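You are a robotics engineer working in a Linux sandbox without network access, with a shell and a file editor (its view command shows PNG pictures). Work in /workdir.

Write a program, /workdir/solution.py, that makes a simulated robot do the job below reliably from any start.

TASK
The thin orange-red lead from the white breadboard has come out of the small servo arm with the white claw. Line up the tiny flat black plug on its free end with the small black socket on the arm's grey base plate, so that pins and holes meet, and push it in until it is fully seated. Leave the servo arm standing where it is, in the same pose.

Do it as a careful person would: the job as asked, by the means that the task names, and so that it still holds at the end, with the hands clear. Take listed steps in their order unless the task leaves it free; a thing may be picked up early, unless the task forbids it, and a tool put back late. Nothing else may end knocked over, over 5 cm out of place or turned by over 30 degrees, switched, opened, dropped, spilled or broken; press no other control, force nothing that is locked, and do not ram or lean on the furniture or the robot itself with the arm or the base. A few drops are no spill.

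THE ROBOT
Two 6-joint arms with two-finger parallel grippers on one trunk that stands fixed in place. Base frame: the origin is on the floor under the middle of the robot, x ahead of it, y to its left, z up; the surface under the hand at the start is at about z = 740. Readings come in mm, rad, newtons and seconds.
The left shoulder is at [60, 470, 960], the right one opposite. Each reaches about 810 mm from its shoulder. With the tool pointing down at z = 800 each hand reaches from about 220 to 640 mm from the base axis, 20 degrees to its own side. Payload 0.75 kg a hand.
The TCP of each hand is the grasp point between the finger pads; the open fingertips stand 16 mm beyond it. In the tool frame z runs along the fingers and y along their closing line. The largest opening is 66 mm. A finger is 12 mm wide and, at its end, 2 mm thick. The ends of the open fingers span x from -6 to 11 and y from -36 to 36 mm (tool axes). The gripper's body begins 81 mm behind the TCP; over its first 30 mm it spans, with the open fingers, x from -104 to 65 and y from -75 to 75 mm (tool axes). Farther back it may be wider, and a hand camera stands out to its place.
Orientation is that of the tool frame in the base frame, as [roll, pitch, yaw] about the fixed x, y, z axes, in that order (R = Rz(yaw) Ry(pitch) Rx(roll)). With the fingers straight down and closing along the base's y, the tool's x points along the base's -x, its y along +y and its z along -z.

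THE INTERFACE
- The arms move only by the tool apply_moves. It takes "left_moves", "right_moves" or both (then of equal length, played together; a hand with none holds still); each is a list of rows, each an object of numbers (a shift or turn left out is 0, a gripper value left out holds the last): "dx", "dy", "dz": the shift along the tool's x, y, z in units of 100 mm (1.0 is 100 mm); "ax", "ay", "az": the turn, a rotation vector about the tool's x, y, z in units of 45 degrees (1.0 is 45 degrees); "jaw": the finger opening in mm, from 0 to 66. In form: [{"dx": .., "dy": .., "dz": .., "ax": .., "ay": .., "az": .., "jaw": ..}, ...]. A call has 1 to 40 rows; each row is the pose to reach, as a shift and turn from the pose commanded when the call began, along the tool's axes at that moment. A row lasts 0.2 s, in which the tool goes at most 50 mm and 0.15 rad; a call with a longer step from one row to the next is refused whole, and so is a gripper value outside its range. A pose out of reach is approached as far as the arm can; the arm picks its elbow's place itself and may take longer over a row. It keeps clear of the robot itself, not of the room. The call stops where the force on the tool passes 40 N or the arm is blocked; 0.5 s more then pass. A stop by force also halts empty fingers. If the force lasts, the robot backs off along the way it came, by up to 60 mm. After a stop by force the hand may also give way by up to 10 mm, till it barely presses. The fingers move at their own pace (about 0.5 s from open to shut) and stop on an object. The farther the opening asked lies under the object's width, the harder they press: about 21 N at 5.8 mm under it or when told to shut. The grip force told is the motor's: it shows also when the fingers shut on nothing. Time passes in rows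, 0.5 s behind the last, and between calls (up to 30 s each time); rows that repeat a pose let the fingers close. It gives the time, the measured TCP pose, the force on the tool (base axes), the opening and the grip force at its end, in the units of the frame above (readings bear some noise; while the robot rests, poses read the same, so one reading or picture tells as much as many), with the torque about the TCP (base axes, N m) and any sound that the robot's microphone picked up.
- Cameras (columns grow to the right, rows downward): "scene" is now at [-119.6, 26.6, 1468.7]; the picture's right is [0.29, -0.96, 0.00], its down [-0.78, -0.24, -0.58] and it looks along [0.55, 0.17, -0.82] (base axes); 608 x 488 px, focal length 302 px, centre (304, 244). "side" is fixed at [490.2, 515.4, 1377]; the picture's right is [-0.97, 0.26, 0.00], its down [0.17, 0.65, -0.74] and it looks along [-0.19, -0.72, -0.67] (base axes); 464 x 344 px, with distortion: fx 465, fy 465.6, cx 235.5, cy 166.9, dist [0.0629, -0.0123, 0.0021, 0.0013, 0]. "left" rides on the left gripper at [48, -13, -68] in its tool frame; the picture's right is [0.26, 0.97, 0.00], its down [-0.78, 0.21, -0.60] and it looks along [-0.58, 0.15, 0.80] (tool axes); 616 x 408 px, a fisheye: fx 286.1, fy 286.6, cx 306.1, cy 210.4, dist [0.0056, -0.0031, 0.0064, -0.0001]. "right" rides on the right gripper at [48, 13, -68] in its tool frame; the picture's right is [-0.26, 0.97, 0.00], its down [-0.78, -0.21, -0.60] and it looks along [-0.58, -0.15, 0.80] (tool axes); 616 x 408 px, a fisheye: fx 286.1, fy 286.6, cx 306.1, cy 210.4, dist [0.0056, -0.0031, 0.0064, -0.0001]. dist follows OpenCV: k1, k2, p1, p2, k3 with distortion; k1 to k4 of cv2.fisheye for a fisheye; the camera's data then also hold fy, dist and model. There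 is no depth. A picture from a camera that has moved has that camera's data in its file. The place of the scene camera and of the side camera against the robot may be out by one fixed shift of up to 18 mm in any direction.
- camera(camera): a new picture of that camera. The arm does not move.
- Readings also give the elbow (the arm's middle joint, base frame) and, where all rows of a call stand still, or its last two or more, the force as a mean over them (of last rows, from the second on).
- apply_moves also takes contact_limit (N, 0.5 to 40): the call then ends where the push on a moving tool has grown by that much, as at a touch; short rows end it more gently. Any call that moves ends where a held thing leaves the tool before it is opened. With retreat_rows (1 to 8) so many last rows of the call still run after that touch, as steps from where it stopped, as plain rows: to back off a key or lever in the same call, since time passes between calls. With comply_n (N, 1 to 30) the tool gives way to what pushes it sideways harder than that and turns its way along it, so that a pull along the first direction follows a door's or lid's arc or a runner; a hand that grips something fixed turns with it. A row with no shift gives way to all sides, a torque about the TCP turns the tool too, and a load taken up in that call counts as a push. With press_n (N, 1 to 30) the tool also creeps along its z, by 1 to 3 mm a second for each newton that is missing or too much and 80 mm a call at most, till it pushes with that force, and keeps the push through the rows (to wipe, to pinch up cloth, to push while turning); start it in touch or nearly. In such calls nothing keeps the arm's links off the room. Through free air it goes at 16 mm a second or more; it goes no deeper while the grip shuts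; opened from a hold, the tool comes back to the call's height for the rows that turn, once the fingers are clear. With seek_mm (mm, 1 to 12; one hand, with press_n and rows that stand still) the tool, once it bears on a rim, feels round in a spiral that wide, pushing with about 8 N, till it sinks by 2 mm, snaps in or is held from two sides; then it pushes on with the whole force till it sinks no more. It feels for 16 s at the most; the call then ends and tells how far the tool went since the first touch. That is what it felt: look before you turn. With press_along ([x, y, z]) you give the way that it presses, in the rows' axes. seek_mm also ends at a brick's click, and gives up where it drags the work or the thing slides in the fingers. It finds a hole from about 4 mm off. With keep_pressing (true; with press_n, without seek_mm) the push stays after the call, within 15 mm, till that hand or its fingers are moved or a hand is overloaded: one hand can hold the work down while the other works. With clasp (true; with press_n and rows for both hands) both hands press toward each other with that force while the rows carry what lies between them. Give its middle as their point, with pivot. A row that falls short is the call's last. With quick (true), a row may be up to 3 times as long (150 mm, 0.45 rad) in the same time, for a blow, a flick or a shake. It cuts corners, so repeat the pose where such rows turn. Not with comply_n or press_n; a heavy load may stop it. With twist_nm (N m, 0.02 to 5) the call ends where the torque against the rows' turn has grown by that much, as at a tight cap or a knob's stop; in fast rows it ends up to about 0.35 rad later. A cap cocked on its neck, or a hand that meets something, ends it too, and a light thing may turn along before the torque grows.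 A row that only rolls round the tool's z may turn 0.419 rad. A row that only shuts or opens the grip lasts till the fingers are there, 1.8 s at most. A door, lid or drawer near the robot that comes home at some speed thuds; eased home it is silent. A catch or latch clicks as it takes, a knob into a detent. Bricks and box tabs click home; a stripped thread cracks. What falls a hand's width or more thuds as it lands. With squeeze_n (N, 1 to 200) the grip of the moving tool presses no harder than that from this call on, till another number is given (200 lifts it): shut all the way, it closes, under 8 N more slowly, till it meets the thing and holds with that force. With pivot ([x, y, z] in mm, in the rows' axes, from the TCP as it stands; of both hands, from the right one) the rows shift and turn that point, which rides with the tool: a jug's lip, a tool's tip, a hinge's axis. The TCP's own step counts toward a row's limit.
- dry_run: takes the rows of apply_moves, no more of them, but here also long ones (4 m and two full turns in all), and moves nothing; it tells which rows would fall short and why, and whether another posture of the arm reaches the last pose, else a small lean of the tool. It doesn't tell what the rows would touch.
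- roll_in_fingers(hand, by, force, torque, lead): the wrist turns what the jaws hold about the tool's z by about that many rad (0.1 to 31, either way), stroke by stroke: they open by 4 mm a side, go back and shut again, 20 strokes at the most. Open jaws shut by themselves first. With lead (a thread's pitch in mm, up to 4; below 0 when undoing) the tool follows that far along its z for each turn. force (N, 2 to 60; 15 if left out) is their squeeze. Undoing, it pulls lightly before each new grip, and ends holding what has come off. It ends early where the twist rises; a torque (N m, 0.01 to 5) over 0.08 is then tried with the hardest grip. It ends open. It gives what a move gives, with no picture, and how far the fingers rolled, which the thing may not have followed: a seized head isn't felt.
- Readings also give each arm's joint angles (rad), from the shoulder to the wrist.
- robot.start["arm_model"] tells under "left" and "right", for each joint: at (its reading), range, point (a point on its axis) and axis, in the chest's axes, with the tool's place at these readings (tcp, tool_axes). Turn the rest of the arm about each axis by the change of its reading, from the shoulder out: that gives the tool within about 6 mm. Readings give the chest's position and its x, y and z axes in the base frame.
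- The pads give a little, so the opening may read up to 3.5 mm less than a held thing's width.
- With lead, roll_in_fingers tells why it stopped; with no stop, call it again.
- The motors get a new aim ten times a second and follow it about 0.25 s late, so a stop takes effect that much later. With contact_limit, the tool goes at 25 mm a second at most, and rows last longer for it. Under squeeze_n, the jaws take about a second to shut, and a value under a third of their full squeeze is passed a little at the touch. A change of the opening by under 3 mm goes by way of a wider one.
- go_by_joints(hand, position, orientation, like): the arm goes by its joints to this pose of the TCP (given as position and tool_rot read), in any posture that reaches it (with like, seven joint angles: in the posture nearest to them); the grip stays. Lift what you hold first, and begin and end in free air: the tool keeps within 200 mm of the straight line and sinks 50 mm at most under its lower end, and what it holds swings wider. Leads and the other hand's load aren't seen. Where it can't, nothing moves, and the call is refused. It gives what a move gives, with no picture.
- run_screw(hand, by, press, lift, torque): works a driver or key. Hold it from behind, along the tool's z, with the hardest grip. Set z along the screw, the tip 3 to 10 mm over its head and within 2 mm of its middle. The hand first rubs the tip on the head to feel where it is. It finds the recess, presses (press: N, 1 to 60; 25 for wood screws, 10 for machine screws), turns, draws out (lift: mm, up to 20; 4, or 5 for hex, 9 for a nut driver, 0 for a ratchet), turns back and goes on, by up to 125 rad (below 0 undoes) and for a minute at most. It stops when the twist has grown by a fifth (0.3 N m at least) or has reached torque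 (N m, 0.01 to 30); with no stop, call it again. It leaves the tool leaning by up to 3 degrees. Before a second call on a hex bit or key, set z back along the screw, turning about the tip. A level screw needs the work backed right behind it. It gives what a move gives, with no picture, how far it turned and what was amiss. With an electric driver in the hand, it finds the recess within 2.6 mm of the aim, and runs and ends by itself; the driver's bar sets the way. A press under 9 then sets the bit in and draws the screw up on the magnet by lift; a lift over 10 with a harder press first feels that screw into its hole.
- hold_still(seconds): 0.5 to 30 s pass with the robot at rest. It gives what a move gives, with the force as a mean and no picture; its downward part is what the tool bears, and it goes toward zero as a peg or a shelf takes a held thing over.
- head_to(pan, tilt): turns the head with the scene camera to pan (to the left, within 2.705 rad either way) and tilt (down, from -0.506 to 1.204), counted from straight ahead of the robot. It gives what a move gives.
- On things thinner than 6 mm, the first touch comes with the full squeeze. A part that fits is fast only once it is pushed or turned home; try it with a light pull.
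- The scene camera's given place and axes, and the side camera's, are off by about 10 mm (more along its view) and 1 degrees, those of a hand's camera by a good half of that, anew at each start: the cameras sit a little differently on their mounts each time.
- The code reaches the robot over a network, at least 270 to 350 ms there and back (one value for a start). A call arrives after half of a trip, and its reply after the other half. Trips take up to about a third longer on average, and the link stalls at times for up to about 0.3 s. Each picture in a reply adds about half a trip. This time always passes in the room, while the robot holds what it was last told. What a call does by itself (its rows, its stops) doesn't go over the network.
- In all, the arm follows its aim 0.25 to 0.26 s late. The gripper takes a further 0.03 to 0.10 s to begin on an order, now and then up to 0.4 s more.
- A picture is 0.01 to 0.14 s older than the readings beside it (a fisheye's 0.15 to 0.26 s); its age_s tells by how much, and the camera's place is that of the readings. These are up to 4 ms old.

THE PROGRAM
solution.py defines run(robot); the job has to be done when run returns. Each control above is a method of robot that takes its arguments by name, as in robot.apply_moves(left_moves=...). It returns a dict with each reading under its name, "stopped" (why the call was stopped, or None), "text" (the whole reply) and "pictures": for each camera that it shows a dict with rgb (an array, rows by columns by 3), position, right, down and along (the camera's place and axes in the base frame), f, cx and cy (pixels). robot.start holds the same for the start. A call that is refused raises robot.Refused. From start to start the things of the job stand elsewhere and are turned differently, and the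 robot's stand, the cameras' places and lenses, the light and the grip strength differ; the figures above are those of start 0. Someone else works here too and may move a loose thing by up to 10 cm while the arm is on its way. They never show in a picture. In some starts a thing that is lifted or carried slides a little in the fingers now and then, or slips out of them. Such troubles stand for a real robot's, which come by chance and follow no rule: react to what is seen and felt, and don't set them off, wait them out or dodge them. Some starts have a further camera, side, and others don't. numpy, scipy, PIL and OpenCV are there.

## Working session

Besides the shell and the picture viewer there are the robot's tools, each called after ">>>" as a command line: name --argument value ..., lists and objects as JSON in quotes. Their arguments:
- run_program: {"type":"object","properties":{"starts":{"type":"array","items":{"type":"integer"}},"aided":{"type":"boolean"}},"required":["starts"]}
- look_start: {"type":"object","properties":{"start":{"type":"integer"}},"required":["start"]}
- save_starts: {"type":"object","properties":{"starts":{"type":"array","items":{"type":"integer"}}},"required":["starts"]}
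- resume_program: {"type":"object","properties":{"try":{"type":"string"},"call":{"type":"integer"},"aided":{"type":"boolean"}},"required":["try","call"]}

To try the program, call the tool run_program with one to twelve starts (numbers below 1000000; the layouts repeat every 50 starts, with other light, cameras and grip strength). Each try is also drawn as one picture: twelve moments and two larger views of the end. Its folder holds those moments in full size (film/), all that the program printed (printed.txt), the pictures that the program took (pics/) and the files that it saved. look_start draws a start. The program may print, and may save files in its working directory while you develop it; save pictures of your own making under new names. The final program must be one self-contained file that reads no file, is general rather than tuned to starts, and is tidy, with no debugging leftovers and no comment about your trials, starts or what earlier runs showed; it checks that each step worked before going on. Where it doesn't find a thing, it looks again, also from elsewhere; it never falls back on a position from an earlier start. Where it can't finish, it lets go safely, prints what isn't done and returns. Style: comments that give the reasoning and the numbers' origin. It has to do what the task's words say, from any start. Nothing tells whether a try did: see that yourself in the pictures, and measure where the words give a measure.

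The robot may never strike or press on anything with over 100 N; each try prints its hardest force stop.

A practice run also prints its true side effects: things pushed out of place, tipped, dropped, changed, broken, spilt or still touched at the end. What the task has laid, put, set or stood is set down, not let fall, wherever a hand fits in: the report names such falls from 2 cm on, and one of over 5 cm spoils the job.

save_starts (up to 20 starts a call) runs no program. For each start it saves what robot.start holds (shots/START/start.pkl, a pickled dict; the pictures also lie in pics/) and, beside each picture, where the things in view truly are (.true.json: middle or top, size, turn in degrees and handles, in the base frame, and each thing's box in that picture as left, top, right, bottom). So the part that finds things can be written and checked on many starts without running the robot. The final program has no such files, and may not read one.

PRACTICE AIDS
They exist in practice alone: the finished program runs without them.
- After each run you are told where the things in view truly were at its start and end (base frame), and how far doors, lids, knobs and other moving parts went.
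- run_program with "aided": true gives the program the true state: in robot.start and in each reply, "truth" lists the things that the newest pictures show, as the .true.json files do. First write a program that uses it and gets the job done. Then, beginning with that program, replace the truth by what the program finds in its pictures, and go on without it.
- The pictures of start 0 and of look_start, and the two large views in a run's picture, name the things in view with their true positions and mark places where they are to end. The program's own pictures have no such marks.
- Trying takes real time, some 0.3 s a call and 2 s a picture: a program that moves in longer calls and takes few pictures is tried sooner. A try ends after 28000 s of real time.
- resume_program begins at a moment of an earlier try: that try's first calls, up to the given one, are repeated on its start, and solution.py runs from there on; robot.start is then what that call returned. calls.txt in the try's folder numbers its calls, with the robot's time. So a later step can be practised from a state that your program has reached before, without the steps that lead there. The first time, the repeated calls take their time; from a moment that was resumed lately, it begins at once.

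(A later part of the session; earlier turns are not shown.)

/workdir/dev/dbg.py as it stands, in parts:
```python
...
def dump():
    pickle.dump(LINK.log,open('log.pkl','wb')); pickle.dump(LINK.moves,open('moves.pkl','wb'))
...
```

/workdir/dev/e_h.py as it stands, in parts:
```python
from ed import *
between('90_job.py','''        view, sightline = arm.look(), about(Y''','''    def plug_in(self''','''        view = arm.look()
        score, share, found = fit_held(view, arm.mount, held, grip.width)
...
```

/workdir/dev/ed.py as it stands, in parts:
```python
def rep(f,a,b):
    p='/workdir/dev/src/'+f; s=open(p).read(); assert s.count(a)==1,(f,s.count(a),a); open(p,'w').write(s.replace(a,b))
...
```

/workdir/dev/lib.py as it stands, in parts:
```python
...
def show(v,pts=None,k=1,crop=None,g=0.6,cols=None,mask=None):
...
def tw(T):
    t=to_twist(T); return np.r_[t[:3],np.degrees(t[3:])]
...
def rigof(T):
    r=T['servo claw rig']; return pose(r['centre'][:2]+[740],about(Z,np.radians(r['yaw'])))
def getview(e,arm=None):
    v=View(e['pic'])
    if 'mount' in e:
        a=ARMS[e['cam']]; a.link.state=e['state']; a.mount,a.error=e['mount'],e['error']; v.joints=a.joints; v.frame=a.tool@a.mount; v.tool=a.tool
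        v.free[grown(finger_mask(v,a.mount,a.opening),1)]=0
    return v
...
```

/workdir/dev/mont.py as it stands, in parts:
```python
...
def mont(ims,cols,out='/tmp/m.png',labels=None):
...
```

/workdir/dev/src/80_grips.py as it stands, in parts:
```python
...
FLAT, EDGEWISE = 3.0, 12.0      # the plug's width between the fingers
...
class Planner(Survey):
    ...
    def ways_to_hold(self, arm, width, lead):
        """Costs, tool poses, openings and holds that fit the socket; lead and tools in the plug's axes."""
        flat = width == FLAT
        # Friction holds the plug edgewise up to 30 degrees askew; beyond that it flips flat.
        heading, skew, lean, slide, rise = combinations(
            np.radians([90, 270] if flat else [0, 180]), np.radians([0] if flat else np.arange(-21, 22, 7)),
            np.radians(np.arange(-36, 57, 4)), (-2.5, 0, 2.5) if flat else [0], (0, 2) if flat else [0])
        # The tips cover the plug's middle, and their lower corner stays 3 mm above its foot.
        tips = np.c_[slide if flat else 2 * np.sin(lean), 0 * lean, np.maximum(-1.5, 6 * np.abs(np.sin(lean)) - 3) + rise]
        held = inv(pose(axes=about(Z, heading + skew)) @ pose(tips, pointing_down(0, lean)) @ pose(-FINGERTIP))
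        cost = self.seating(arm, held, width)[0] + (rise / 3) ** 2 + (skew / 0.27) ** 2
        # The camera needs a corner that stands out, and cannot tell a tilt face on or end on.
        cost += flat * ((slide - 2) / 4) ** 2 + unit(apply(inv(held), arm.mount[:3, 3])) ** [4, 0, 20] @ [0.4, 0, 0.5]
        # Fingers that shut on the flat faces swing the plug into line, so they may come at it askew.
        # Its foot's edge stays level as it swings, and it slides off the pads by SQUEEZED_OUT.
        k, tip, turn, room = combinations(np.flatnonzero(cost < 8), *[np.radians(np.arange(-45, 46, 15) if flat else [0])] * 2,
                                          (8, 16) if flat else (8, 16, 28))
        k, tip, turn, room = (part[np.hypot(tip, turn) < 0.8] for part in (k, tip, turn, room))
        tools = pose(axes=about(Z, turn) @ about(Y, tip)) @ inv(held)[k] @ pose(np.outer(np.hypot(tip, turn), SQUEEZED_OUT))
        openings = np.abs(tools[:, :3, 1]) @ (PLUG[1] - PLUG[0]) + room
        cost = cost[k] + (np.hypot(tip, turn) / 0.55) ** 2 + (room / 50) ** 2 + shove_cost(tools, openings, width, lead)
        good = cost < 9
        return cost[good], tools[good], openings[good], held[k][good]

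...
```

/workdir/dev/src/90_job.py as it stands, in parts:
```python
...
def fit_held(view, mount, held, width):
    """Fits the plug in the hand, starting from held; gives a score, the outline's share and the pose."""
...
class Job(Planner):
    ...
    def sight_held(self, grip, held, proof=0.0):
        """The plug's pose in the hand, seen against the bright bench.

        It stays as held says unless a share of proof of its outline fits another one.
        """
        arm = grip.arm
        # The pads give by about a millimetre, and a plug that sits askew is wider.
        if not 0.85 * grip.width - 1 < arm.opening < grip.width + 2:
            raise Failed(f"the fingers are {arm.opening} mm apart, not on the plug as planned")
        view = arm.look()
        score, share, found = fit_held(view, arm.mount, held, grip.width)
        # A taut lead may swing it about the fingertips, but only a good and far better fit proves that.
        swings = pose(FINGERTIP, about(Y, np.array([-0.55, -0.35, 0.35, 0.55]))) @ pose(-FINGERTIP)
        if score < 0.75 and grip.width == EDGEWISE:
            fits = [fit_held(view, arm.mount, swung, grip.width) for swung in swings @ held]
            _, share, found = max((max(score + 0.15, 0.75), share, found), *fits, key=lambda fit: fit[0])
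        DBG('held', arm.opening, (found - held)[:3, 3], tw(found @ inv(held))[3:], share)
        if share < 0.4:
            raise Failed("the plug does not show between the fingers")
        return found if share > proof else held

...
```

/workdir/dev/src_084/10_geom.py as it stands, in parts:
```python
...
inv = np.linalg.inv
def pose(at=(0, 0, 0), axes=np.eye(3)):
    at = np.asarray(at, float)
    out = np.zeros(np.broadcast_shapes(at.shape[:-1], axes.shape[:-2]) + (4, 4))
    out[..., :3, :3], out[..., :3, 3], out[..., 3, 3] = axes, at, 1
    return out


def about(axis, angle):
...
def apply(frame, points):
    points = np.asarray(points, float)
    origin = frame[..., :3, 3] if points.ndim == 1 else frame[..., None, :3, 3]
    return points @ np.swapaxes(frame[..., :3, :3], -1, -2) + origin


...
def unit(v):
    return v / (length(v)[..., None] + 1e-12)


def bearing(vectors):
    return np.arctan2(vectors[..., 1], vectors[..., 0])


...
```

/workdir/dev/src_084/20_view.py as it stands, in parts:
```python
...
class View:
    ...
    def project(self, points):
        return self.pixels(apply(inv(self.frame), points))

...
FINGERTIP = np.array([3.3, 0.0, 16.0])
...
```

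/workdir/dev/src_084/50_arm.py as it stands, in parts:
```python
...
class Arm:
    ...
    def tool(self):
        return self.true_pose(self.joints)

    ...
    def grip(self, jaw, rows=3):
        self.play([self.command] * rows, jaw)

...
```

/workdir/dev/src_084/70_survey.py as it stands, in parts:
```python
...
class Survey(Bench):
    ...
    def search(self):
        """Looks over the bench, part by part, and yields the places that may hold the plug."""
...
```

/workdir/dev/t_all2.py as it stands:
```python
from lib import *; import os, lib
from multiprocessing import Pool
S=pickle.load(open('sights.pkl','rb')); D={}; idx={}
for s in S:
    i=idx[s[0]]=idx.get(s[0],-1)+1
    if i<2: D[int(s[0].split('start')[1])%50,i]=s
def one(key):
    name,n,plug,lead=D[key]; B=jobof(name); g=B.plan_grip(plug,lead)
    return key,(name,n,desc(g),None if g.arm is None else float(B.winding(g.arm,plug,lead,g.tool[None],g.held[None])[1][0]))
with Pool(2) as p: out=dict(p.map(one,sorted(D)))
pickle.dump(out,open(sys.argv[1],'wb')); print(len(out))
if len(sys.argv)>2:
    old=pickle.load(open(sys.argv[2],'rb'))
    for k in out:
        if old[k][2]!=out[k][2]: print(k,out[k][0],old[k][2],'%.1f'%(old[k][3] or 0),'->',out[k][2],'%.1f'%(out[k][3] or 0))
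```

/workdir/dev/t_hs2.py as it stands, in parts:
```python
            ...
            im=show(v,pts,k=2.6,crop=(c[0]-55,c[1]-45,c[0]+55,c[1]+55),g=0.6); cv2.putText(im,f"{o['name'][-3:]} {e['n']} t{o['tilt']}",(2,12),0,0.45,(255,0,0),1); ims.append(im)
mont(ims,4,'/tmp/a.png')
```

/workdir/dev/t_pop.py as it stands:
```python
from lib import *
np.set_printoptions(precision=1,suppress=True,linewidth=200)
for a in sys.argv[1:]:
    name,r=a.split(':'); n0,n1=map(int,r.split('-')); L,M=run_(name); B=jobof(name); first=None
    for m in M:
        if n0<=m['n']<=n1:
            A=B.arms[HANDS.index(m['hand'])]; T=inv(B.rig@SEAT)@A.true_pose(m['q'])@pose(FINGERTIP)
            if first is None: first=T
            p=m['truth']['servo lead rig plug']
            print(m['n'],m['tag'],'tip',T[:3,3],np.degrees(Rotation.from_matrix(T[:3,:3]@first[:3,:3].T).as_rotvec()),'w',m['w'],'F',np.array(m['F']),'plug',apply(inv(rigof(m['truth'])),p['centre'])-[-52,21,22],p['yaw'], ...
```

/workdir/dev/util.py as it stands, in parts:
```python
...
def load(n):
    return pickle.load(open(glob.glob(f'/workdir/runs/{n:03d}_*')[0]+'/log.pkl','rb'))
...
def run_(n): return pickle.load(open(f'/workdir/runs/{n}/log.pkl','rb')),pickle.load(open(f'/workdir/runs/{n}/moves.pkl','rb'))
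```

```bash
cd /workdir/dev; python t_pop.py 084_start831:122-143 084_start810:78-99 084_start881:128-134| cut -c1-170; python - <<'EOF'
from lib import *
ims=[]
for name,ns in (('084_start831',(145,147)),('084_start810',(101,103)),('084_start831',(272,)),('084_start881',(145,))):
    L,M=run_(name)
    for e in L:
        if e['n'] in ns:
            v=getview(e); p=e['truth']['servo lead rig plug']; c=v.project(apply(rigof(e['truth']),[-25,-10,15])).astype(int)
            im=show(v,k=2,crop=(c[0]-100,c[1]-90,c[0]+100,c[1]+90),g=0.7); cv2.putText(im,f"{name[-3:]} {e['n']} y{p['yaw']:.0f} t{p['tilt']}",(2,12),0,0.45,(255,0,0),1); ims.append(im)
mont(ims,3,'/tmp/a.png')
EOF
```

```text
122 creep tip [5.2 2.  0.4] [0. 0. 0.] w 11.4 F [ 22.5 -16.6   7.5] plug [ 4.3  1.6 -1. ] -85.0 14
123 creep tip [5.  0.6 1.3] [ 0.8 -6.  -0.8] w 11.4 F [ 22.  -16.9  -5. ] plug [3.5 0.4 0. ] -86.0 8
124 creep tip [3.3 1.1 0.9] [  1.  -11.4  -0.5] w 11.6 F [ 9.2 -5.7  8.8] plug [2.3 1.2 0. ] -86.0 0
125 creep tip [3.3 1.1 0.8] [  0.9 -11.7  -0.3] w 11.6 F [ 19.  -11.2  10.3] plug [2.3 1.2 0. ] -86.0 0
126 creep tip [2.6 1.  0.6] [  0.9 -11.5   0.2] w 11.6 F [ 4.2 -4.7 15.9] plug [1.3 0.9 0. ] -86.0 0
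127 creep tip [1.8 1.  0.9] [  0.7 -11.5   0.3] w 11.6 F [ 4.7 -4.6 16.4] plug [0.4 0.7 0. ] -86.0 0
128 creep tip [1.7 0.9 0.9] [  0.6 -11.5   0.2] w 11.6 F [ 2.5 -1.9 18.6] plug [0.4 0.7 0. ] -86.0 0
129 creep tip [1.8 0.9 1. ] [  0.6 -11.6  -0. ] w 11.6 F [-20.2  16.3  14.2] plug [0.4 0.7 0. ] -86.0 0
130 ease_off tip [1.8 0.8 1.1] [  0.5 -11.7   0. ] w 11.6 F [ 19.2 -12.4   2.3] plug [0.4 0.7 0. ] -86.0 0
131 grip tip [ 1.  -0.2 -0.5] [  0.7 -11.1  -0.3] w 16.5 F [ 4.5 -3.2  3.1] plug [0.4 0.7 0. ] -86.0 0
132 creep tip [ 1.8 -0.7 -1.2] [  0.5 -11.7   0.2] w 20.5 F [-11.1   7.    0.9] plug [0.4 0.7 0. ] -86.0 0
133 creep tip [ 1.6 -1.1 -1.5] [  0.3 -11.4  -0. ] w 25.5 F [-22.8  16.    7.2] plug [0.4 0.7 0. ] -86.0 0
134 creep tip [ 0.7 -1.4  3.4] [  0.6 -12.   -0.1] w 25.5 F [ 23.4 -16.7  -9.7] plug [0.4 0.7 0. ] -86.0 0
135 creep tip [-2.  -1.3  1.7] [  0.4 -11.5   0.3] w 25.5 F [-17.5  11.7   4.3] plug [0.4 0.7 0. ] -86.0 0
136 creep tip [-4.5  2.4  9.2] [  1.3 -11.8  -0. ] w 25.5 F [ 19.3 -14.8  -9.9] plug [0.4 0.7 0. ] -86.0 0
137 creep tip [-5.7  0.3  7.6] [  0.9 -11.7  -0.1] w 25.5 F [ 19.1 -14.6  -9.7] plug [0.4 0.7 0. ] -86.0 0
138 creep tip [-8.9 -0.1  9.8] [  0.6 -11.7   0.1] w 25.5 F [ 22.9 -16.  -10.3] plug [0.4 0.7 0. ] -86.0 0
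139 creep tip [-12.3   0.6  13.3] [  0.5 -11.8   0.1] w 25.5 F [ 21.7 -14.5 -10.8] plug [0.4 0.7 0. ] -86.0 0
140 creep tip [-16.3  -0.8  16.5] [  0.6 -11.7   0.1] w 25.5 F [ 21.1 -14.9 -10.6] plug [0.4 0.7 0. ] -86.0 0
141 follow tip [-39.   -2.9  37.7] [  0.8 -11.8  -0. ] w 25.5 F [ 22.1 -13.4  -9.2] plug [0.4 0.7 0. ] -86.0 0
142 follow tip [-428.9 -227.4  224. ] [-34.3  22.4  95.2] w 25.5 F [ 5.1 -1.6 -5.2] plug [0.4 0.7 0. ] -86.0 0
143 grip tip [-429.  -227.5  224.3] [-34.4  22.4  95.3] w 65.5 F [ 6.5 -0.5 -2.3] plug [0.4 0.7 0. ] -86.0 0
78 creep tip [ 3.3 -0.2  2.5] [0. 0. 0.] w 11.0 F [-0.6  0.7  5.8] plug [2.6 0.5 2. ] -35.0 4
79 creep tip [ 2.8 -0.6  1.8] [-0.   0.1 -0.3] w 11.0 F [ 0.8 -1.7  4.8] plug [1.6 0.2 2. ] -36.0 4
80 creep tip [ 2.3 -0.8  0.9] [ 0.   0.1 -0.4] w 11.0 F [-0.7 -2.2  5.6] plug [ 0.6 -0.1  1. ] -36.0 2
81 creep tip [ 1.  -0.8  0.1] [ 0.   0.1 -0.4] w 11.0 F [ 3.1 -7.8 11.5] plug [-0.3 -0.4  0. ] -36.0 2
82 creep tip [ 0.9 -0.8 -0. ] [-0.1  0.4 -0.7] w 11.0 F [  5.9 -19.4  15.2] plug [-0.3 -0.4  0. ] -36.0 2
83 creep tip [ 0.9 -0.7 -0. ] [-0.2  0.3 -0.7] w 11.0 F [  6.1 -15.5  16.7] plug [-0.3 -0.4  0. ] -36.0 2
84 creep tip [ 0.8 -0.7 -0. ] [-0.2  0.3 -0.7] w 11.0 F [  6.4 -14.4  16.4] plug [-0.3 -0.4  0. ] -36.0 2
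85 creep tip [ 0.9 -0.8 -0. ] [-0.   0.5 -0.6] w 11.0 F [-6.2 14.3 10.5] plug [-0.3 -0.4  0. ] -36.0 2
86 ease_off tip [ 0.9 -0.8 -0. ] [-0.   0.5 -0.6] w 11.0 F [0.4 2.8 4.5] plug [-0.3 -0.4  0. ] -36.0 2
87 grip tip [ 0.7  0.  -0.2] [ 0.1  0.7 -0.5] w 16.2 F [ 0.3 -2.9  4.8] plug [-0.3 -0.4  0. ] -36.0 0
88 creep tip [ 0.8 -0.8 -0.4] [-0.2  0.6 -0.7] w 20.3 F [-0.3 -0.6  1.1] plug [-0.3 -0.4  0. ] -36.0 0
89 creep tip [ 1.2 -1.   0.1] [-0.1  0.4 -0.7] w 25.3 F [-3.1  9.1  1.9] plug [-0.3 -0.4  0. ] -36.0 0
90 creep tip [-0.   0.7 -1.7] [ 0.1  0.6 -0.7] w 25.3 F [  8.4 -18.2  -9.1] plug [-0.3 -0.4  0. ] -36.0 0
91 creep tip [-1.7  1.  -0.6] [ 0.2  0.6 -0.7] w 25.3 F [  9.  -18.3  -8.6] plug [-0.3 -0.4  0. ] -36.0 0
92 creep tip [-3.5  0.1  1.4] [ 0.2  0.6 -0.8] w 25.3 F [  7.8 -18.  -10.8] plug [-0.3 -0.4  0. ] -36.0 0
93 creep tip [-5.7  0.   3.1] [ 0.2  0.6 -0.8] w 25.3 F [  9.  -17.8  -9.6] plug [-0.3 -0.4  0. ] -36.0 0
94 creep tip [-8.  -0.2  7.2] [ 0.2  0.6 -0.8] w 25.3 F [  7.9 -17.8  -9.8] plug [-0.3 -0.4  0. ] -36.0 0
95 creep tip [-11.2  -0.6  10.8] [ 0.2  0.6 -0.8] w 25.3 F [  8.5 -17.4 -10.5] plug [-0.3 -0.4  0. ] -36.0 0
96 creep tip [-14.3  -0.8  17. ] [ 0.1  0.6 -0.7] w 25.3 F [  8.5 -18.  -10.4] plug [-0.3 -0.4  0. ] -36.0 0
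97 follow tip [-33.2  -1.1  41.1] [-0.   0.6 -0.8] w 25.3 F [  7.5 -17.4  -9.1] plug [-0.3 -0.4  0. ] -36.0 0
98 follow tip [-160.5  465.   217.7] [-4.2 39.5  4.2] w 25.3 F [ 1.3 -1.  -9.8] plug [-0.3 -0.4  0. ] -36.0 0
99 grip tip [-160.8  464.4  219.8] [-4.5 39.3  4.1] w 65.9 F [-2.2 -0.6 -9.3] plug [-0.3 -0.4  0. ] -36.0 0
128 creep tip [2.2 0.5 0.1] [0. 0. 0.] w 11.4 F [11.4 -9.5 17. ] plug [ 0.6 -0.2  0. ] -85.0 0
129 creep tip [2.2 0.1 0.3] [-0.  -0.  -0.2] w 11.4 F [-10.    4.2  10.7] plug [ 0.6 -0.2  0. ] -85.0 0
130 ease_off tip [2.3 0.2 0.3] [-0.   0.2 -0.3] w 11.4 F [-17.4   9.6   6.6] plug [ 0.6 -0.2  0. ] -84.0 0
131 grip tip [ 1.5  0.1 -1. ] [ 0.3  0.4 -0.3] w 18.0 F [-6.6  3.6  5. ] plug [0.4 0.7 0. ] -84.0 0
132 creep tip [ 1.9  0.4 -2.3] [-0.   0.3 -0.4] w 20.9 F [-11.9   9.1   5. ] plug [0.4 0.7 0. ] -84.0 0
133 creep tip [ 2.3 -0.1 -1.9] [-0.2  0.2 -0.3] w 25.9 F [15.2 -9.  -8.8] plug [0.4 0.7 0. ] -84.0 0
134 creep tip [1.5 1.1 0.7] [ 0.3  0.2 -0.5] w 25.9 F [ 24.9 -17.6 -10.6] plug [0.4 0.7 0. ] -84.0 0
```

View /tmp/a.png

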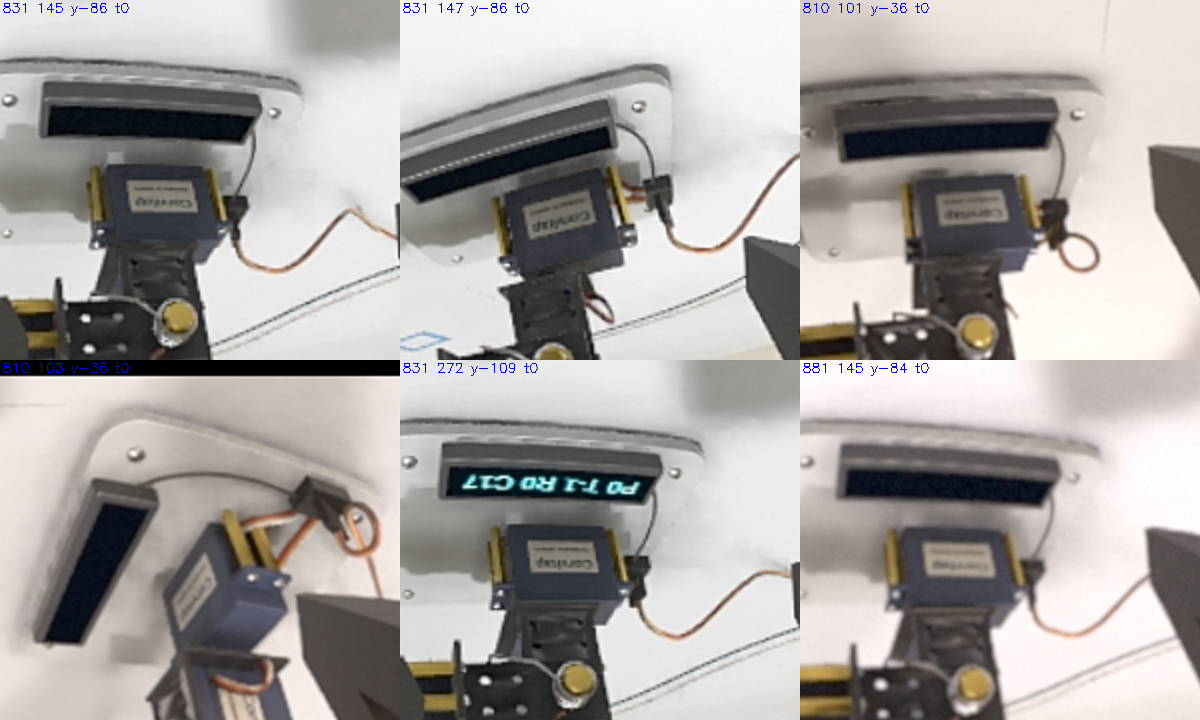

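```bash
cd /workdir/dev; cat > t_sk.py <<'EOF'
from lib import *; import glob as _g, os
out=[]
for d in sorted(_g.glob('/workdir/runs/0[3-9]*/moves.pkl')):
    name=d.split('/')[3]
    if int(name[:3])<45 or not os.path.exists(f'/workdir/runs/{name}/log.pkl'): continue
    L,M=run_(name)
    for i,e in enumerate(L):
        if e['tag']=='sight_held' and i and L[i-1]['tag']=='pick' and 'servo lead rig plug' in e['truth'] and 'mount' in e:
            w=e['state'][e['cam']+'_gripper_width']
            if w<6: continue
            row=[]
            for f in (L[i-1],e):
                v=getview(f); p=f['truth']['servo lead rig plug']; y=v.tool[:3,1]
                sk=(p['yaw']+90-np.degrees(bearing(y))+90)%180-90; row+=[sk,p['tilt']]
            lean=np.degrees(np.arcsin(-v.tool[2,0])); op=L[i-1]['state'][e['cam']+'_gripper_width']
            print(name[-10:],e['n'],'open %.0f w %.1f lean %3.0f'%(op,w,lean),'skew %3.0f t%d -> %3.0f t%d'%tuple(row),'F',e['state'][e['cam']+'_grasp_force'])
            nxt=[x for x in L[i:i+3] if x['tag']=='sight_held']
            out.append(dict(name=name,n=e['n'],pics=nxt,before=L[i-1],row=row))
pickle.dump(out,open('sk.pkl','wb'))
EOF
python t_sk.py
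```

```text
49_start20 58 open 20 w 11.4 lean  45 skew   5 t0 ->   5 t0 F 31.7
50_start20 58 open 20 w 11.2 lean  48 skew   4 t0 ->   5 t2 F 32.6
50_start29 61 open 20 w 11.3 lean -16 skew  -0 t0 ->   0 t0 F 23.4
50_start30 59 open 20 w 11.5 lean  49 skew   2 t0 ->   3 t0 F 24.6
50_start31 56 open 28 w 11.5 lean  50 skew   1 t4 ->   5 t3 F 31.9
51_start70 58 open 20 w 11.6 lean  46 skew   5 t0 ->   6 t1 F 23.2
3_start301 58 open 20 w 11.5 lean  44 skew  22 t0 ->  22 t0 F 25.6
3_start302 57 open 28 w 11.3 lean  48 skew   2 t0 ->   6 t1 F 21.2
3_start308 58 open 20 w 11.5 lean -24 skew  -1 t0 ->  -3 t2 F 33.1
3_start310 57 open 20 w 11.4 lean  35 skew  -8 t1 ->  -9 t5 F 26.9
3_start314 57 open 20 w 11.4 lean  36 skew  -1 t0 ->   1 t2 F 33.3
4_start318 58 open 28 w 11.2 lean  37 skew  -0 t15 ->   3 t7 F 33.6
4_start329 58 open 20 w 11.8 lean -15 skew  -0 t0 ->  -0 t1 F 31.8
6_start329 97 open 20 w 11.3 lean -14 skew   7 t0 ->   7 t0 F 32.5
4_start520 57 open 20 w 11.2 lean  48 skew   6 t0 ->   5 t0 F 32.8
4_start535 94 open 20 w 11.4 lean  39 skew  -1 t2 ->  -1 t2 F 26.9
4_start535 207 open 20 w 11.4 lean  50 skew  -1 t13 ->  -1 t13 F 26.6
4_start542 164 open 20 w 11.4 lean  45 skew  26 t56 ->  22 t56 F 28.7
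7_start601 93 open 28 w 11.4 lean  50 skew   7 t1 ->   1 t2 F 32.7
7_start602 57 open 20 w 11.5 lean  42 skew   0 t4 ->   1 t3 F 25.7
7_start603 57 open 20 w 11.2 lean  11 skew   7 t2 ->   8 t2 F 32.5
7_start608 58 open 20 w 11.3 lean -25 skew  -1 t0 ->  -3 t1 F 28.5
7_start610 57 open 20 w 11.4 lean  42 skew  -8 t8 ->  -3 t15 F 33.4
8_start614 56 open 20 w 11.2 lean  31 skew  -0 t0 ->  -1 t0 F 33.4
8_start618 56 open 28 w 11.4 lean  42 skew  -1 t2 ->   2 t6 F 29.9
tart521183 57 open 20 w 11.2 lean  27 skew   7 t0 ->   4 t1 F 33.1
tart521183 60 open 20 w 11.2 lean -37 skew -80 t89 ->  39 t81 F 33.2
tart521183 95 open 20 w 11.2 lean  16 skew   6 t29 ->   5 t30 F 32.6
tart521183 207 open 20 w 11.2 lean  21 skew   7 t14 ->   4 t14 F 33.5
3_start733 57 open 20 w 11.5 lean  27 skew   7 t0 ->   7 t0 F 21.4
3_start735 94 open 20 w 11.5 lean  48 skew  -8 t3 ->  -9 t2 F 22.5
3_start740 94 open 20 w 11.5 lean  45 skew   0 t2 ->   1 t2 F 20.6
3_start783 57 open 20 w 11.2 lean  27 skew   7 t0 ->   6 t0 F 32.9
4_start810 57 open 40 w 11.0 lean  43 skew  -7 t1 -> -29 t5 F 33.1
4_start829 60 open 20 w 11.6 lean -16 skew  -0 t0 ->  -0 t0 F 26.1
4_start831 58 open 40 w 11.4 lean  50 skew  -1 t3 ->  13 t1 F 32.5
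4_start881 58 open 40 w 11.4 lean  51 skew   1 t3 ->  13 t1 F 32.8
```

```bash
cd /workdir/dev; python strip.py 084_start831:44-61 084_start810:43-60 067_start610:43-60 083_start731:43-58; diff src_083/80_grips.py src/80_grips.py; grep -n "8, 16" src_069/80_grips.py
```

```text
46 c w40 [477, 129, 746] 1 3; 51 c w40 [477, 129, 746] 2 3; 56 g w11 [477, 129, 746] 14 1; 57 f w11 [462, 131, 758] 14 1; 60 f w11 [499, 48, 767] -47 40; 
45 c w40 [408, 172, 746] 26 1; 52 c w40 [407, 172, 746] 26 5; 54 c w40 [407, 172, 746] 26 4; 55 g w11 [409, 172, 746] 6 4; 56 f w11 [399, 165, 760] 4 5; 59 f w11 [393, 4, 768] -30 3; 
45 c w20 [408, 172, 746] 26 1; 47 c w20 [409, 174, 746] 26 8; 50 c w20 [409, 174, 746] 26 10; 51 c w20 [409, 174, 746] 26 11; 52 c w20 [408, 174, 746] 26 17; 53 c w20 [408, 174, 746] 26 15; 54 c w20 [409, 174, 746] 26 14; 55 g w11 [410, 173, 747] 31 14; 56 f w11 [398, 168, 760] 31 15; 59 f w11 [393, 3, 769] -9 8; 
44 c w28 [477, 129, 746] 1 3; 46 c w28 [484, 129, 746] 0 5; 48 c w28 [511, 146, 746] 23 28; 49 c w28 [512, 146, 746] 25 28; 50 c w28 [518, 150, 746] 29 36; 51 c w28 [521, 153, 746] 25 47; 52 c w28 [522, 153, 747] 14 57; 53 c w28 [522, 153, 747] 19 54; 54 g w0 [519, 145, 747] 29 58; 55 f w0 [516, 147, 747] 40 21; 56 g w6 [516, 147, 746] 43 13; 57 c w8 [516, 147, 746] 43 12; 58 c w14 [516, 147, 746] 43 12; 
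53,54c53,55
<     off_end = np.maximum(np.abs(x - FINGERTIP[0]) - 5, np.abs(np.abs(y) - half - 1) - 1)
<     shove = np.maximum(np.maximum(depth + 2, back * np.clip(1 - off_end / 3, 0, 1)), 0)
---
>     waver = np.clip(back / 4, 3, 8)  # the hand's way is corrected only as it comes close
>     off_end = np.maximum((np.abs(x - FINGERTIP[0]) - 5) / waver, (np.abs(np.abs(y) - half - 1) - 1) / 3)
>     shove = np.maximum(np.maximum(depth + 2, back * np.clip(1 - off_end, 0, 1)), 0)
121c122
<         """A wound lead is up to 50 mm shorter: taut, it tows the breadboard and pulls the plug out."""
---
>         """A wound lead levers at the plug and is up to 50 mm shorter: taut, it tows the breadboard."""
124c125
<         return (np.maximum(curl - 2.2, 0) / 1.6) ** 2 + wound * (0.3 + 3.2 * taut)
---
>         return (np.maximum(curl - 2.2, 0) / 1.6) ** 2 + wound * (1.8 + 2.5 * taut)
245c246,247
<                 cost, n = self.cheapest_pick(arm, start, move @ tools, np.full(len(tools), 16), 3 * (best.cost - after), 100)
---
>                 costs = start + arm.wrist_stop(tools, move @ tools)
>                 cost, n = self.cheapest_pick(arm, costs, move @ tools, np.full(len(tools), 16), 3 * (best.cost - after), 100)
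277,278c279,280
<                     cost, m = self.cheapest_pick(arm, start[n] + (towed / 12) ** 2 + np.where(towed > 40, np.inf, 0),
<                                                  ends, np.full(len(n), 16), 3 * (best.cost - onward[spot, turn]), 20)
---
>                     costs = start[n] + arm.wrist_stop(tools[n], ends) + np.where(towed > 40, np.inf, (towed / 12) ** 2)
>                     cost, m = self.cheapest_pick(arm, costs, ends, np.full(len(n), 16), 3 * (best.cost - onward[spot, turn]), 20)
124:                                          (8, 16) if flat else (8, 16, 28))
```

View /tmp/a.png

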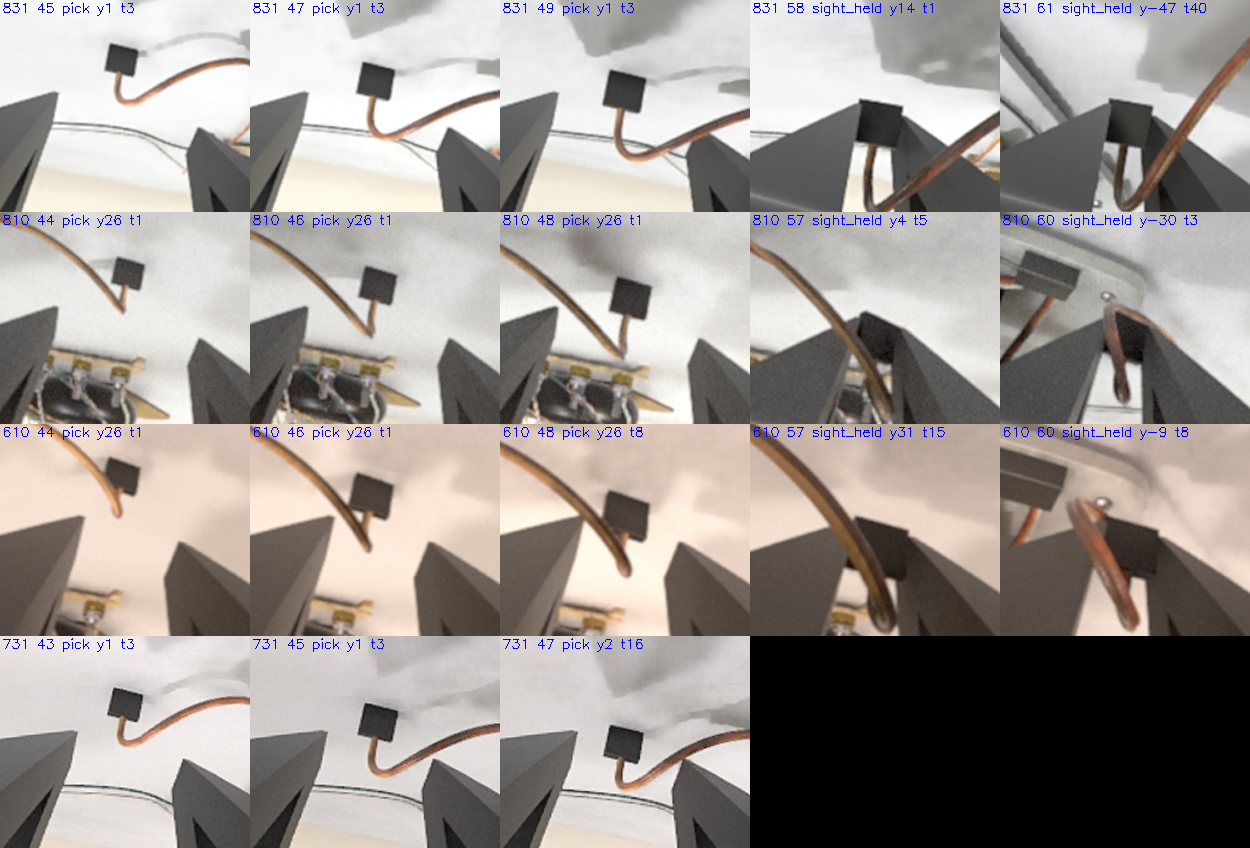

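```bash
cd /workdir/dev; cat > t_sk2.py <<'EOF'
from lib import *; import re,os
np.set_printoptions(precision=2,suppress=True,linewidth=220)
O=pickle.load(open('sk.pkl','rb')); out=[]
A=np.radians([-28,-21,-14,-7,0,7,14,21,28])
for o in O:
    if o['row'][1]>9: continue
    e=o['pics'][0]; v=getview(e); f=f"/workdir/runs/{o['name']}/detail.txt"
    if not os.path.exists(f): continue
    m=re.search(rf"^{e['n']} held \[([^\]]*)\] yaw",open(f).read(),re.M)
    if not m: continue
    held=inv(v.tool)@pose(np.array(m[1].split(),float),about(Z,np.radians(o['before']['truth']['servo lead rig plug']['yaw'])))
    o['held']=held; out.append(o)
    for e in o['pics'][:2]:
        v=getview(e)
        F=[fit_held(v,e['mount'],held@pose(axes=about(Z,a)),12.0) for a in A]
        S=np.array([f[0] for f in F]); b=F[S.argmax()][2]
        print(o['name'][-6:],e['n'],'true %3.0f t%2d'%(o['row'][2]-o['row'][0],o['row'][3]),S,'est',tw(inv(held)@b)[3:].round(),'now',tw(inv(held)@F[4][2])[3:].round(),'cam',unit(apply(inv(held),e['mount'][:3,3])).round(1))
pickle.dump(out,open('sk2.pkl','wb'))
EOF
python t_sk2.py
```

```text
tart20 58 true  -0 t 0 [0.77 0.87 0.88 0.9  0.9  0.87 0.86 0.84 0.78] est [ 0. -0.  0.] now [ 0. -0.  0.] cam [-1.  -0.   0.3]
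tart20 62 true  -0 t 0 [0.43 0.45 0.47 0.49 0.46 0.48 0.47 0.43 0.38] est [-1.  0. -8.] now [ 1.  0. -0.] cam [-1.  -0.   0.3]
tart20 58 true   1 t 2 [0.79 0.88 0.89 0.88 0.87 0.89 0.85 0.84 0.79] est [2. 1. 7.] now [1. 1. 0.] cam [-1.  -0.   0.2]
tart20 62 true   1 t 2 [0.82 0.88 0.89 0.91 0.9  0.89 0.88 0.87 0.86] est [-1.  0. -7.] now [ 1.  0. -0.] cam [-1.  -0.   0.2]
tart29 61 true   0 t 0 [0.38 0.41 0.67 0.83 0.89 0.83 0.78 0.39 0.32] est [-0. -0.  0.] now [-0. -0.  0.] cam [0.2 0.1 1. ]
tart29 64 true   0 t 0 [0.26 0.37 0.78 0.84 0.88 0.82 0.6  0.33 0.27] est [-0. -0. -0.] now [-0. -0. -0.] cam [0.2 0.1 1. ]
tart30 59 true   1 t 0 [0.82 0.88 0.9  0.91 0.9  0.89 0.89 0.88 0.86] est [-0.  1. -7.] now [ 0.  1. -2.] cam [-1.  -0.1  0.2]
tart30 62 true   1 t 0 [0.78 0.88 0.9  0.91 0.9  0.9  0.89 0.88 0.86] est [-1.  1. -6.] now [ 0.  1. -1.] cam [-1.  -0.1  0.2]
tart31 56 true   4 t 3 [0.82 0.83 0.88 0.89 0.9  0.89 0.89 0.88 0.87] est [-0.  1.  0.] now [-0.  1.  0.] cam [-1.  -0.1  0.2]
tart31 59 true   4 t 3 [0.83 0.83 0.86 0.89 0.88 0.9  0.89 0.88 0.87] est [ 1. -0.  7.] now [-0.  0.  0.] cam [-1.  -0.1  0.2]
tart70 58 true   1 t 1 [0.75 0.84 0.88 0.9  0.9  0.91 0.89 0.88 0.79] est [ 1. -1.  7.] now [-1. -1.  0.] cam [-1.   0.   0.3]
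tart70 62 true   1 t 1 [0.81 0.85 0.87 0.88 0.89 0.83 0.84 0.87 0.81] est [ 0. -0. -0.] now [ 0. -0. -0.] cam [-1.   0.   0.3]
art301 58 true   1 t 0 [0.74 0.86 0.87 0.88 0.88 0.89 0.88 0.84 0.75] est [ 2. -1.  5.] now [ 0. -1.  0.] cam [-0.9  0.2  0.3]
art301 61 true   1 t 0 [0.59 0.68 0.78 0.87 0.89 0.9  0.89 0.87 0.86] est [ 0. -1.  7.] now [-1. -0.  2.] cam [-0.9  0.2  0.3]
art302 57 true   5 t 1 [0.76 0.75 0.81 0.82 0.83 0.82 0.79 0.79 0.79] est [-0.  0.  0.] now [-0.  0.  0.] cam [-1.  -0.1  0.2]
art302 60 true   5 t 1 [0.76 0.75 0.78 0.79 0.83 0.82 0.8  0.79 0.79] est [-1.  0.  0.] now [-1.  0.  0.] cam [-1.  -0.1  0.2]
art308 58 true  -2 t 2 [0.25 0.31 0.62 0.84 0.86 0.82 0.49 0.46 0.48] est [-0.  2. -1.] now [-0.  2. -1.] cam [0.1 0.1 1. ]
art308 62 true  -2 t 2 [0.3  0.37 0.79 0.84 0.86 0.81 0.37 0.46 0.52] est [-0.  0. -2.] now [-0.  0. -2.] cam [0.1 0.1 1. ]
art310 57 true  -1 t 5 [0.48 0.65 0.79 0.85 0.79 0.74 0.75 0.65 0.52] est [-2. -2. -4.] now [ 1. -1.  1.] cam [-0.8 -0.3  0.5]
art310 60 true  -1 t 5 [0.35 0.54 0.61 0.67 0.71 0.68 0.54 0.48 0.34] est [ 1. -2.  0.] now [ 1. -2.  0.] cam [-0.8 -0.3  0.5]
art314 57 true   2 t 2 [0.65 0.79 0.81 0.85 0.85 0.84 0.84 0.82 0.7 ] est [ 1. -4.  0.] now [ 1. -4.  0.] cam [-0.9 -0.2  0.4]
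art314 60 true   2 t 2 [0.59 0.73 0.76 0.81 0.82 0.8  0.79 0.72 0.4 ] est [ 1. -2. -0.] now [ 1. -2. -0.] cam [-0.9 -0.2  0.4]
art329 58 true  -0 t 1 [0.42 0.38 0.56 0.78 0.87 0.82 0.72 0.53 0.55] est [ 1. -1.  0.] now [ 1. -1.  0.] cam [0.1 0.2 1. ]
art329 61 true  -0 t 1 [0.28 0.4  0.56 0.81 0.84 0.82 0.66 0.47 0.49] est [ 0. -2. -0.] now [ 0. -2. -0.] cam [0.1 0.2 1. ]
art329 97 true  -0 t 0 [0.32 0.5  0.63 0.83 0.87 0.83 0.72 0.51 0.54] est [ 0. -0. -0.] now [ 0. -0. -0.] cam [0.2 0.2 1. ]
art329 101 true  -0 t 0 [0.37 0.48 0.72 0.84 0.87 0.82 0.71 0.47 0.45] est [ 1. -0. -1.] now [ 1. -0. -1.] cam [0.2 0.2 1. ]
art520 57 true  -1 t 0 [0.61 0.63 0.67 0.68 0.79 0.68 0.67 0.65 0.62] est [1. 1. 0.] now [1. 1. 0.] cam [-1.  -0.   0.2]
art520 61 true  -1 t 0 [0.73 0.84 0.87 0.88 0.87 0.86 0.85 0.81 0.73] est [ 0.  1. -7.] now [1. 1. 0.] cam [-1.  -0.   0.2]
art535 94 true   0 t 2 [0.71 0.82 0.84 0.86 0.89 0.87 0.84 0.83 0.81] est [-0.  0.  0.] now [-0.  0.  0.] cam [-0.9 -0.2  0.4]
art535 97 true   0 t 2 [0.74 0.82 0.84 0.87 0.89 0.87 0.84 0.82 0.8 ] est [-0. -0. -0.] now [-0. -0. -0.] cam [-0.9 -0.2  0.4]
art601 93 true  -5 t 2 [0.67 0.75 0.81 0.76 0.85 0.8  0.69 0.77 0.66] est [ 1.  3. -0.] now [ 1.  3. -0.] cam [-1.  -0.   0.2]
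art601 97 true  -5 t 2 [0.83 0.88 0.89 0.87 0.89 0.89 0.88 0.87 0.86] est [ 1.  1. -0.] now [ 1.  1. -0.] cam [-1.  -0.   0.2]
art602 57 true   1 t 3 [0.37 0.64 0.81 0.83 0.86 0.85 0.82 0.8  0.53] est [-2. -0.  1.] now [-2. -0.  1.] cam [-0.9 -0.2  0.4]
art602 60 true   1 t 3 [0.37 0.57 0.81 0.83 0.86 0.85 0.82 0.8  0.53] est [-2. -0.  0.] now [-2. -0.  0.] cam [-0.9 -0.2  0.4]
art603 57 true   2 t 2 [0.3  0.36 0.76 0.8  0.81 0.81 0.77 0.38 0.29] est [ 0. -3.  1.] now [ 0. -3.  1.] cam [-0.6  0.2  0.8]
art603 60 true   2 t 2 [0.31 0.33 0.75 0.8  0.82 0.82 0.74 0.37 0.25] est [ 0. -3.  1.] now [ 0. -3.  1.] cam [-0.6  0.2  0.8]
art608 58 true  -2 t 1 [0.47 0.5  0.65 0.85 0.87 0.79 0.48 0.36 0.38] est [-0. -1. -1.] now [-0. -1. -1.] cam [0.1 0.1 1. ]
art608 62 true  -2 t 1 [0.32 0.51 0.61 0.83 0.86 0.83 0.63 0.28 0.31] est [-0. -1. -1.] now [-0. -1. -1.] cam [0.1 0.1 1. ]
art610 57 true   5 t15 [0.27 0.37 0.59 0.62 0.65 0.64 0.65 0.63 0.62] est [ 2. -0. 13.] now [-3. -0.  2.] cam [-0.9 -0.3  0.4]
art610 60 true   5 t15 [0.27 0.43 0.47 0.53 0.59 0.58 0.56 0.57 0.46] est [-3.  0.  1.] now [-3.  0.  1.] cam [-0.9 -0.3  0.4]
art614 56 true  -0 t 0 [0.4  0.6  0.83 0.86 0.87 0.86 0.84 0.74 0.5 ] est [-1. -3.  0.] now [-1. -3.  0.] cam [-0.8 -0.2  0.5]
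art614 59 true  -0 t 0 [0.36 0.45 0.7  0.71 0.77 0.75 0.72 0.51 0.45] est [-1.  0.  0.] now [-1.  0.  0.] cam [-0.8 -0.2  0.5]
art618 56 true   2 t 6 [0.48 0.55 0.55 0.62 0.62 0.59 0.54 0.43 0.33] est [-1. -2. -6.] now [ 1. -1. -1.] cam [-0.9 -0.2  0.4]
art618 59 true   2 t 6 [0.47 0.49 0.56 0.59 0.57 0.55 0.49 0.41 0.32] est [-1. -2. -6.] now [ 1. -1. -2.] cam [-0.9 -0.2  0.4]
521183 57 true  -3 t 1 [0.58 0.69 0.84 0.83 0.81 0.78 0.6  0.47 0.43] est [ -2.  -1. -12.] now [ 3. -3. -2.] cam [-0.8 -0.   0.6]
521183 61 true  -3 t 1 [0.53 0.82 0.83 0.85 0.84 0.81 0.79 0.4  0.34] est [ 0. -3. -7.] now [ 3. -4. -2.] cam [-0.8 -0.   0.6]
art733 57 true   0 t 0 [0.47 0.65 0.76 0.82 0.81 0.79 0.78 0.5  0.49] est [-1. -1. -6.] now [ 1. -2. -0.] cam [-0.8 -0.1  0.6]
art733 61 true   0 t 0 [0.35 0.58 0.59 0.61 0.49 0.5  0.31 0.36 0.36] est [-0. -0. -9.] now [ 4. -0. -3.] cam [-0.8 -0.1  0.6]
art735 94 true  -1 t 2 [0.72 0.83 0.84 0.88 0.89 0.89 0.88 0.84 0.82] est [ 1. -1.  6.] now [-0. -1.  1.] cam [-0.9 -0.2  0.3]
art735 98 true  -1 t 2 [0.66 0.75 0.84 0.88 0.89 0.89 0.87 0.87 0.8 ] est [ 0. -1.  1.] now [ 0. -1.  1.] cam [-0.9 -0.2  0.3]
art740 94 true   0 t 2 [0.55 0.59 0.61 0.65 0.69 0.67 0.66 0.64 0.62] est [0. 0. 0.] now [0. 0. 0.] cam [-1.  -0.1  0.2]
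art740 98 true   0 t 2 [0.78 0.86 0.88 0.89 0.9  0.89 0.88 0.86 0.84] est [ 1. -0. -0.] now [ 1. -0. -0.] cam [-1.  -0.1  0.2]
art783 57 true  -1 t 0 [0.59 0.79 0.8  0.82 0.81 0.8  0.78 0.46 0.44] est [-1. -2. -6.] now [ 1. -3. -1.] cam [-0.8 -0.   0.6]
art783 61 true  -1 t 0 [0.59 0.82 0.84 0.84 0.83 0.81 0.74 0.33 0.3 ] est [ 0. -4. -7.] now [ 3. -4. -2.] cam [-0.8 -0.   0.6]
art810 57 true -22 t 5 [0.72 0.78 0.74 0.67 0.63 0.56 0.47 0.35 0.33] est [  0.  -1. -23.] now [ 3.  0. -2.] cam [-0.9 -0.2  0.3]
art810 60 true -22 t 5 [0.73 0.74 0.72 0.7  0.69 0.56 0.48 0.41 0.44] est [  2.   0. -21.] now [ 6.  0. -1.] cam [-0.9 -0.2  0.3]
art829 60 true  -0 t 0 [0.3  0.42 0.66 0.82 0.87 0.82 0.63 0.41 0.45] est [ 0. -0.  0.] now [ 0. -0.  0.] cam [0.2 0.1 1. ]
art829 63 true  -0 t 0 [0.3  0.35 0.74 0.83 0.87 0.82 0.61 0.35 0.32] est [-0. -1. -0.] now [-0. -1. -0.] cam [0.2 0.1 1. ]
art831 58 true  14 t 1 [0.7  0.79 0.8  0.82 0.82 0.82 0.84 0.83 0.81] est [ 1.  1. 15.] now [-2.  1.  1.] cam [-1.  -0.2  0.2]
art831 61 true  14 t 1 [0.8  0.8  0.86 0.87 0.88 0.89 0.89 0.88 0.87] est [ 0.  1. 15.] now [-2.  1.  1.] cam [-1.  -0.2  0.2]
art881 58 true  12 t 1 [0.84 0.87 0.87 0.87 0.87 0.86 0.87 0.86 0.86] est [ -2.   2. -13.] now [-0.  3.  0.] cam [-1.  -0.1  0.1]
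art881 61 true  12 t 1 [0.87 0.88 0.88 0.88 0.89 0.88 0.89 0.89 0.88] est [ 1.  2. 14.] now [-0.  2.  1.] cam [-1.  -0.1  0.1]
```

```bash
cd /workdir/dev; python - <<'EOF'
from ed import *
rep('80_grips.py','''np.radians(np.arange(-45, 46, 15) if flat else [0])] * 2,
                                          (8, 16) if flat else (8, 16, 28))''','''np.radians(np.arange(-45, 46, 15) if flat else [0])] * 2, (8, 16))''')
rep('90_job.py','''        # A taut lead may swing it about the fingertips, but only a good and far better fit proves that.
        swings = pose(FINGERTIP, about(Y, np.array([-0.55, -0.35, 0.35, 0.55]))) @ pose(-FINGERTIP)
        if score < 0.75 and grip.width == EDGEWISE:
            fits = [fit_held(view, arm.mount, swung, grip.width) for swung in swings @ held]
            _, share, found = max((max(score + 0.15, 0.75), share, found), *fits, key=lambda fit: fit[0])
''','''        if score < 0.75 and grip.width == EDGEWISE:
            # The lead may have swung or turned it a long way, but only a good and far better fit proves that.
            swung = pose(FINGERTIP, about(Y, np.radians([-32, -20, 20, 32]))) @ pose(-FINGERTIP) @ held
            turned = held @ pose(axes=about(Z, np.radians([-20, 20])))
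            fits = [fit_held(view, arm.mount, start, grip.width) for start in (*swung, *turned)]
            _, share, found = max((max(score + 0.13, 0.75), share, found), *fits, key=lambda fit: fit[0])
''')
EOF
time python t_all2.py /tmp/p2.pkl /tmp/p1.pkl; cat t_31.py
```

```text
63
(0, 0) 067_start600 14.6 left w3 lean 14 open 19 1.0 -> 16.1 left w3 lean 14 open 19 1.0
(1, 1) 067_start601 1.0 left w12 lean 47 open 40 0.0 -> 1.1 left w12 lean 43 open 28 0.1
(3, 0) 068_start653 6.8 right w12 lean 41 open 40 0.0 -> 7.5 right w12 lean 5 open 20 1.0
(10, 0) 067_start610 2.9 left w12 lean 32 open 28 0.4 -> 3.4 left w12 lean 32 open 28 0.4
(13, 0) 068_start613 6.3 right w3 lean 16 open 14 1.0 -> 7.3 right w3 lean -12 open 22 0.4
(20, 1) 049_start20 2.8 left w12 lean 49 open 20 0.2 -> 2.9 left w12 lean 49 open 20 0.2
(21, 0) 068_start621 4.6 left w3 lean 48 open 11 0.6 -> 5.1 left w3 lean 48 open 11 0.6
(22, 0) 068_start622 2.9 left w3 lean 48 open 14 0.1 -> 3.0 left w3 lean 48 open 14 0.1
(28, 1) 064_start528 6.2 right w3 lean -25 open 17 0.0 -> 6.3 right w3 lean -25 open 17 0.0
(29, 0) 057_start329 3.5 left w12 lean -11 open 20 0.4 -> 4.0 left w12 lean -11 open 20 0.4
(31, 0) 083_start731 1.9 left w12 lean 47 open 40 0.0 -> 2.5 left w12 lean 43 open 28 0.0
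(31, 1) 083_start731 3.2 left w12 lean 49 open 40 0.0 -> 3.2 left w12 lean 45 open 28 0.0
(33, 0) 083_start783 2.5 left w12 lean 24 open 20 0.8 -> 2.7 right w3 lean 22 open 17 0.0
(33, 1) 078_start521183 1.6 left w12 lean 41 open 20 0.0 -> 1.7 left w12 lean 41 open 20 0.0
(35, 0) 083_start735 11.9 right w3 lean -20 open 21 0.7 -> 12.5 right w3 lean -20 open 21 0.7
(35, 1) 083_start735 0.8 left w12 lean 43 open 20 0.0 -> 0.9 left w12 lean 43 open 20 0.0
(36, 1) 079_start521786 6.4 right w12 lean 20 open 20 0.3 -> 6.5 right w12 lean 20 open 20 0.3
(40, 0) 083_start740 3.8 left w3 lean -20 open 19 1.0 -> 5.0 left w3 lean -20 open 19 1.0
(40, 1) 083_start740 0.5 left w12 lean 42 open 20 0.1 -> 0.5 left w12 lean 46 open 20 0.0
(45, 0) 064_start545 16.8 right w3 lean 7 open 19 1.0 -> 16.9 right w3 lean 7 open 19 1.0
(49, 0) 061_start449 13.0 left w3 lean 44 open 27 1.0 -> 13.1 left w3 lean 44 open 27 1.0
from lib import *
np.set_printoptions(precision=1,suppress=True,linewidth=200)
for name,n in (('083_start731',39),('083_start731',113),('068_start618',None),('083_start735',77),('083_start740',77),('067_start610',None)):
    B=jobof(name)
    if n is None:
        import re; n=int(re.findall(r'\[(\d+)\] \[[^\]]*\] yaw',open(f'/workdir/runs/{name}/printed.txt').read())[-1])
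    plug,lead,V=seen_plug(name,n); g=B.plan_grip(plug,lead); print(name,n,desc(g),'shove',shove_cost(g.tool[None],g.opening,g.width,lead))
    P=apply(inv(g.tool),lead[2:15]); P[:,2]=16-P[:,2]; print(P.T); print(within_blade(apply(inv(g.tool),lead[2:15])))
name='083_start724'; B=jobof(name); plug,lead,V=seen_plug(name,40); B.seen.append((plug,lead)); d=B.plan_drag(lead)
k=np.argmin(length(lead-apply(d.start,FINGERTIP-[0,0,5]))); print(d.cost,k,d.shift,tw(d.end@inv(d.start))[3:],d.start[:3,:3]); print(lead[::3].T, B.controller[:3,3])
real	1m28.315s
user	2m26.812s
sys	0m21.067s
```

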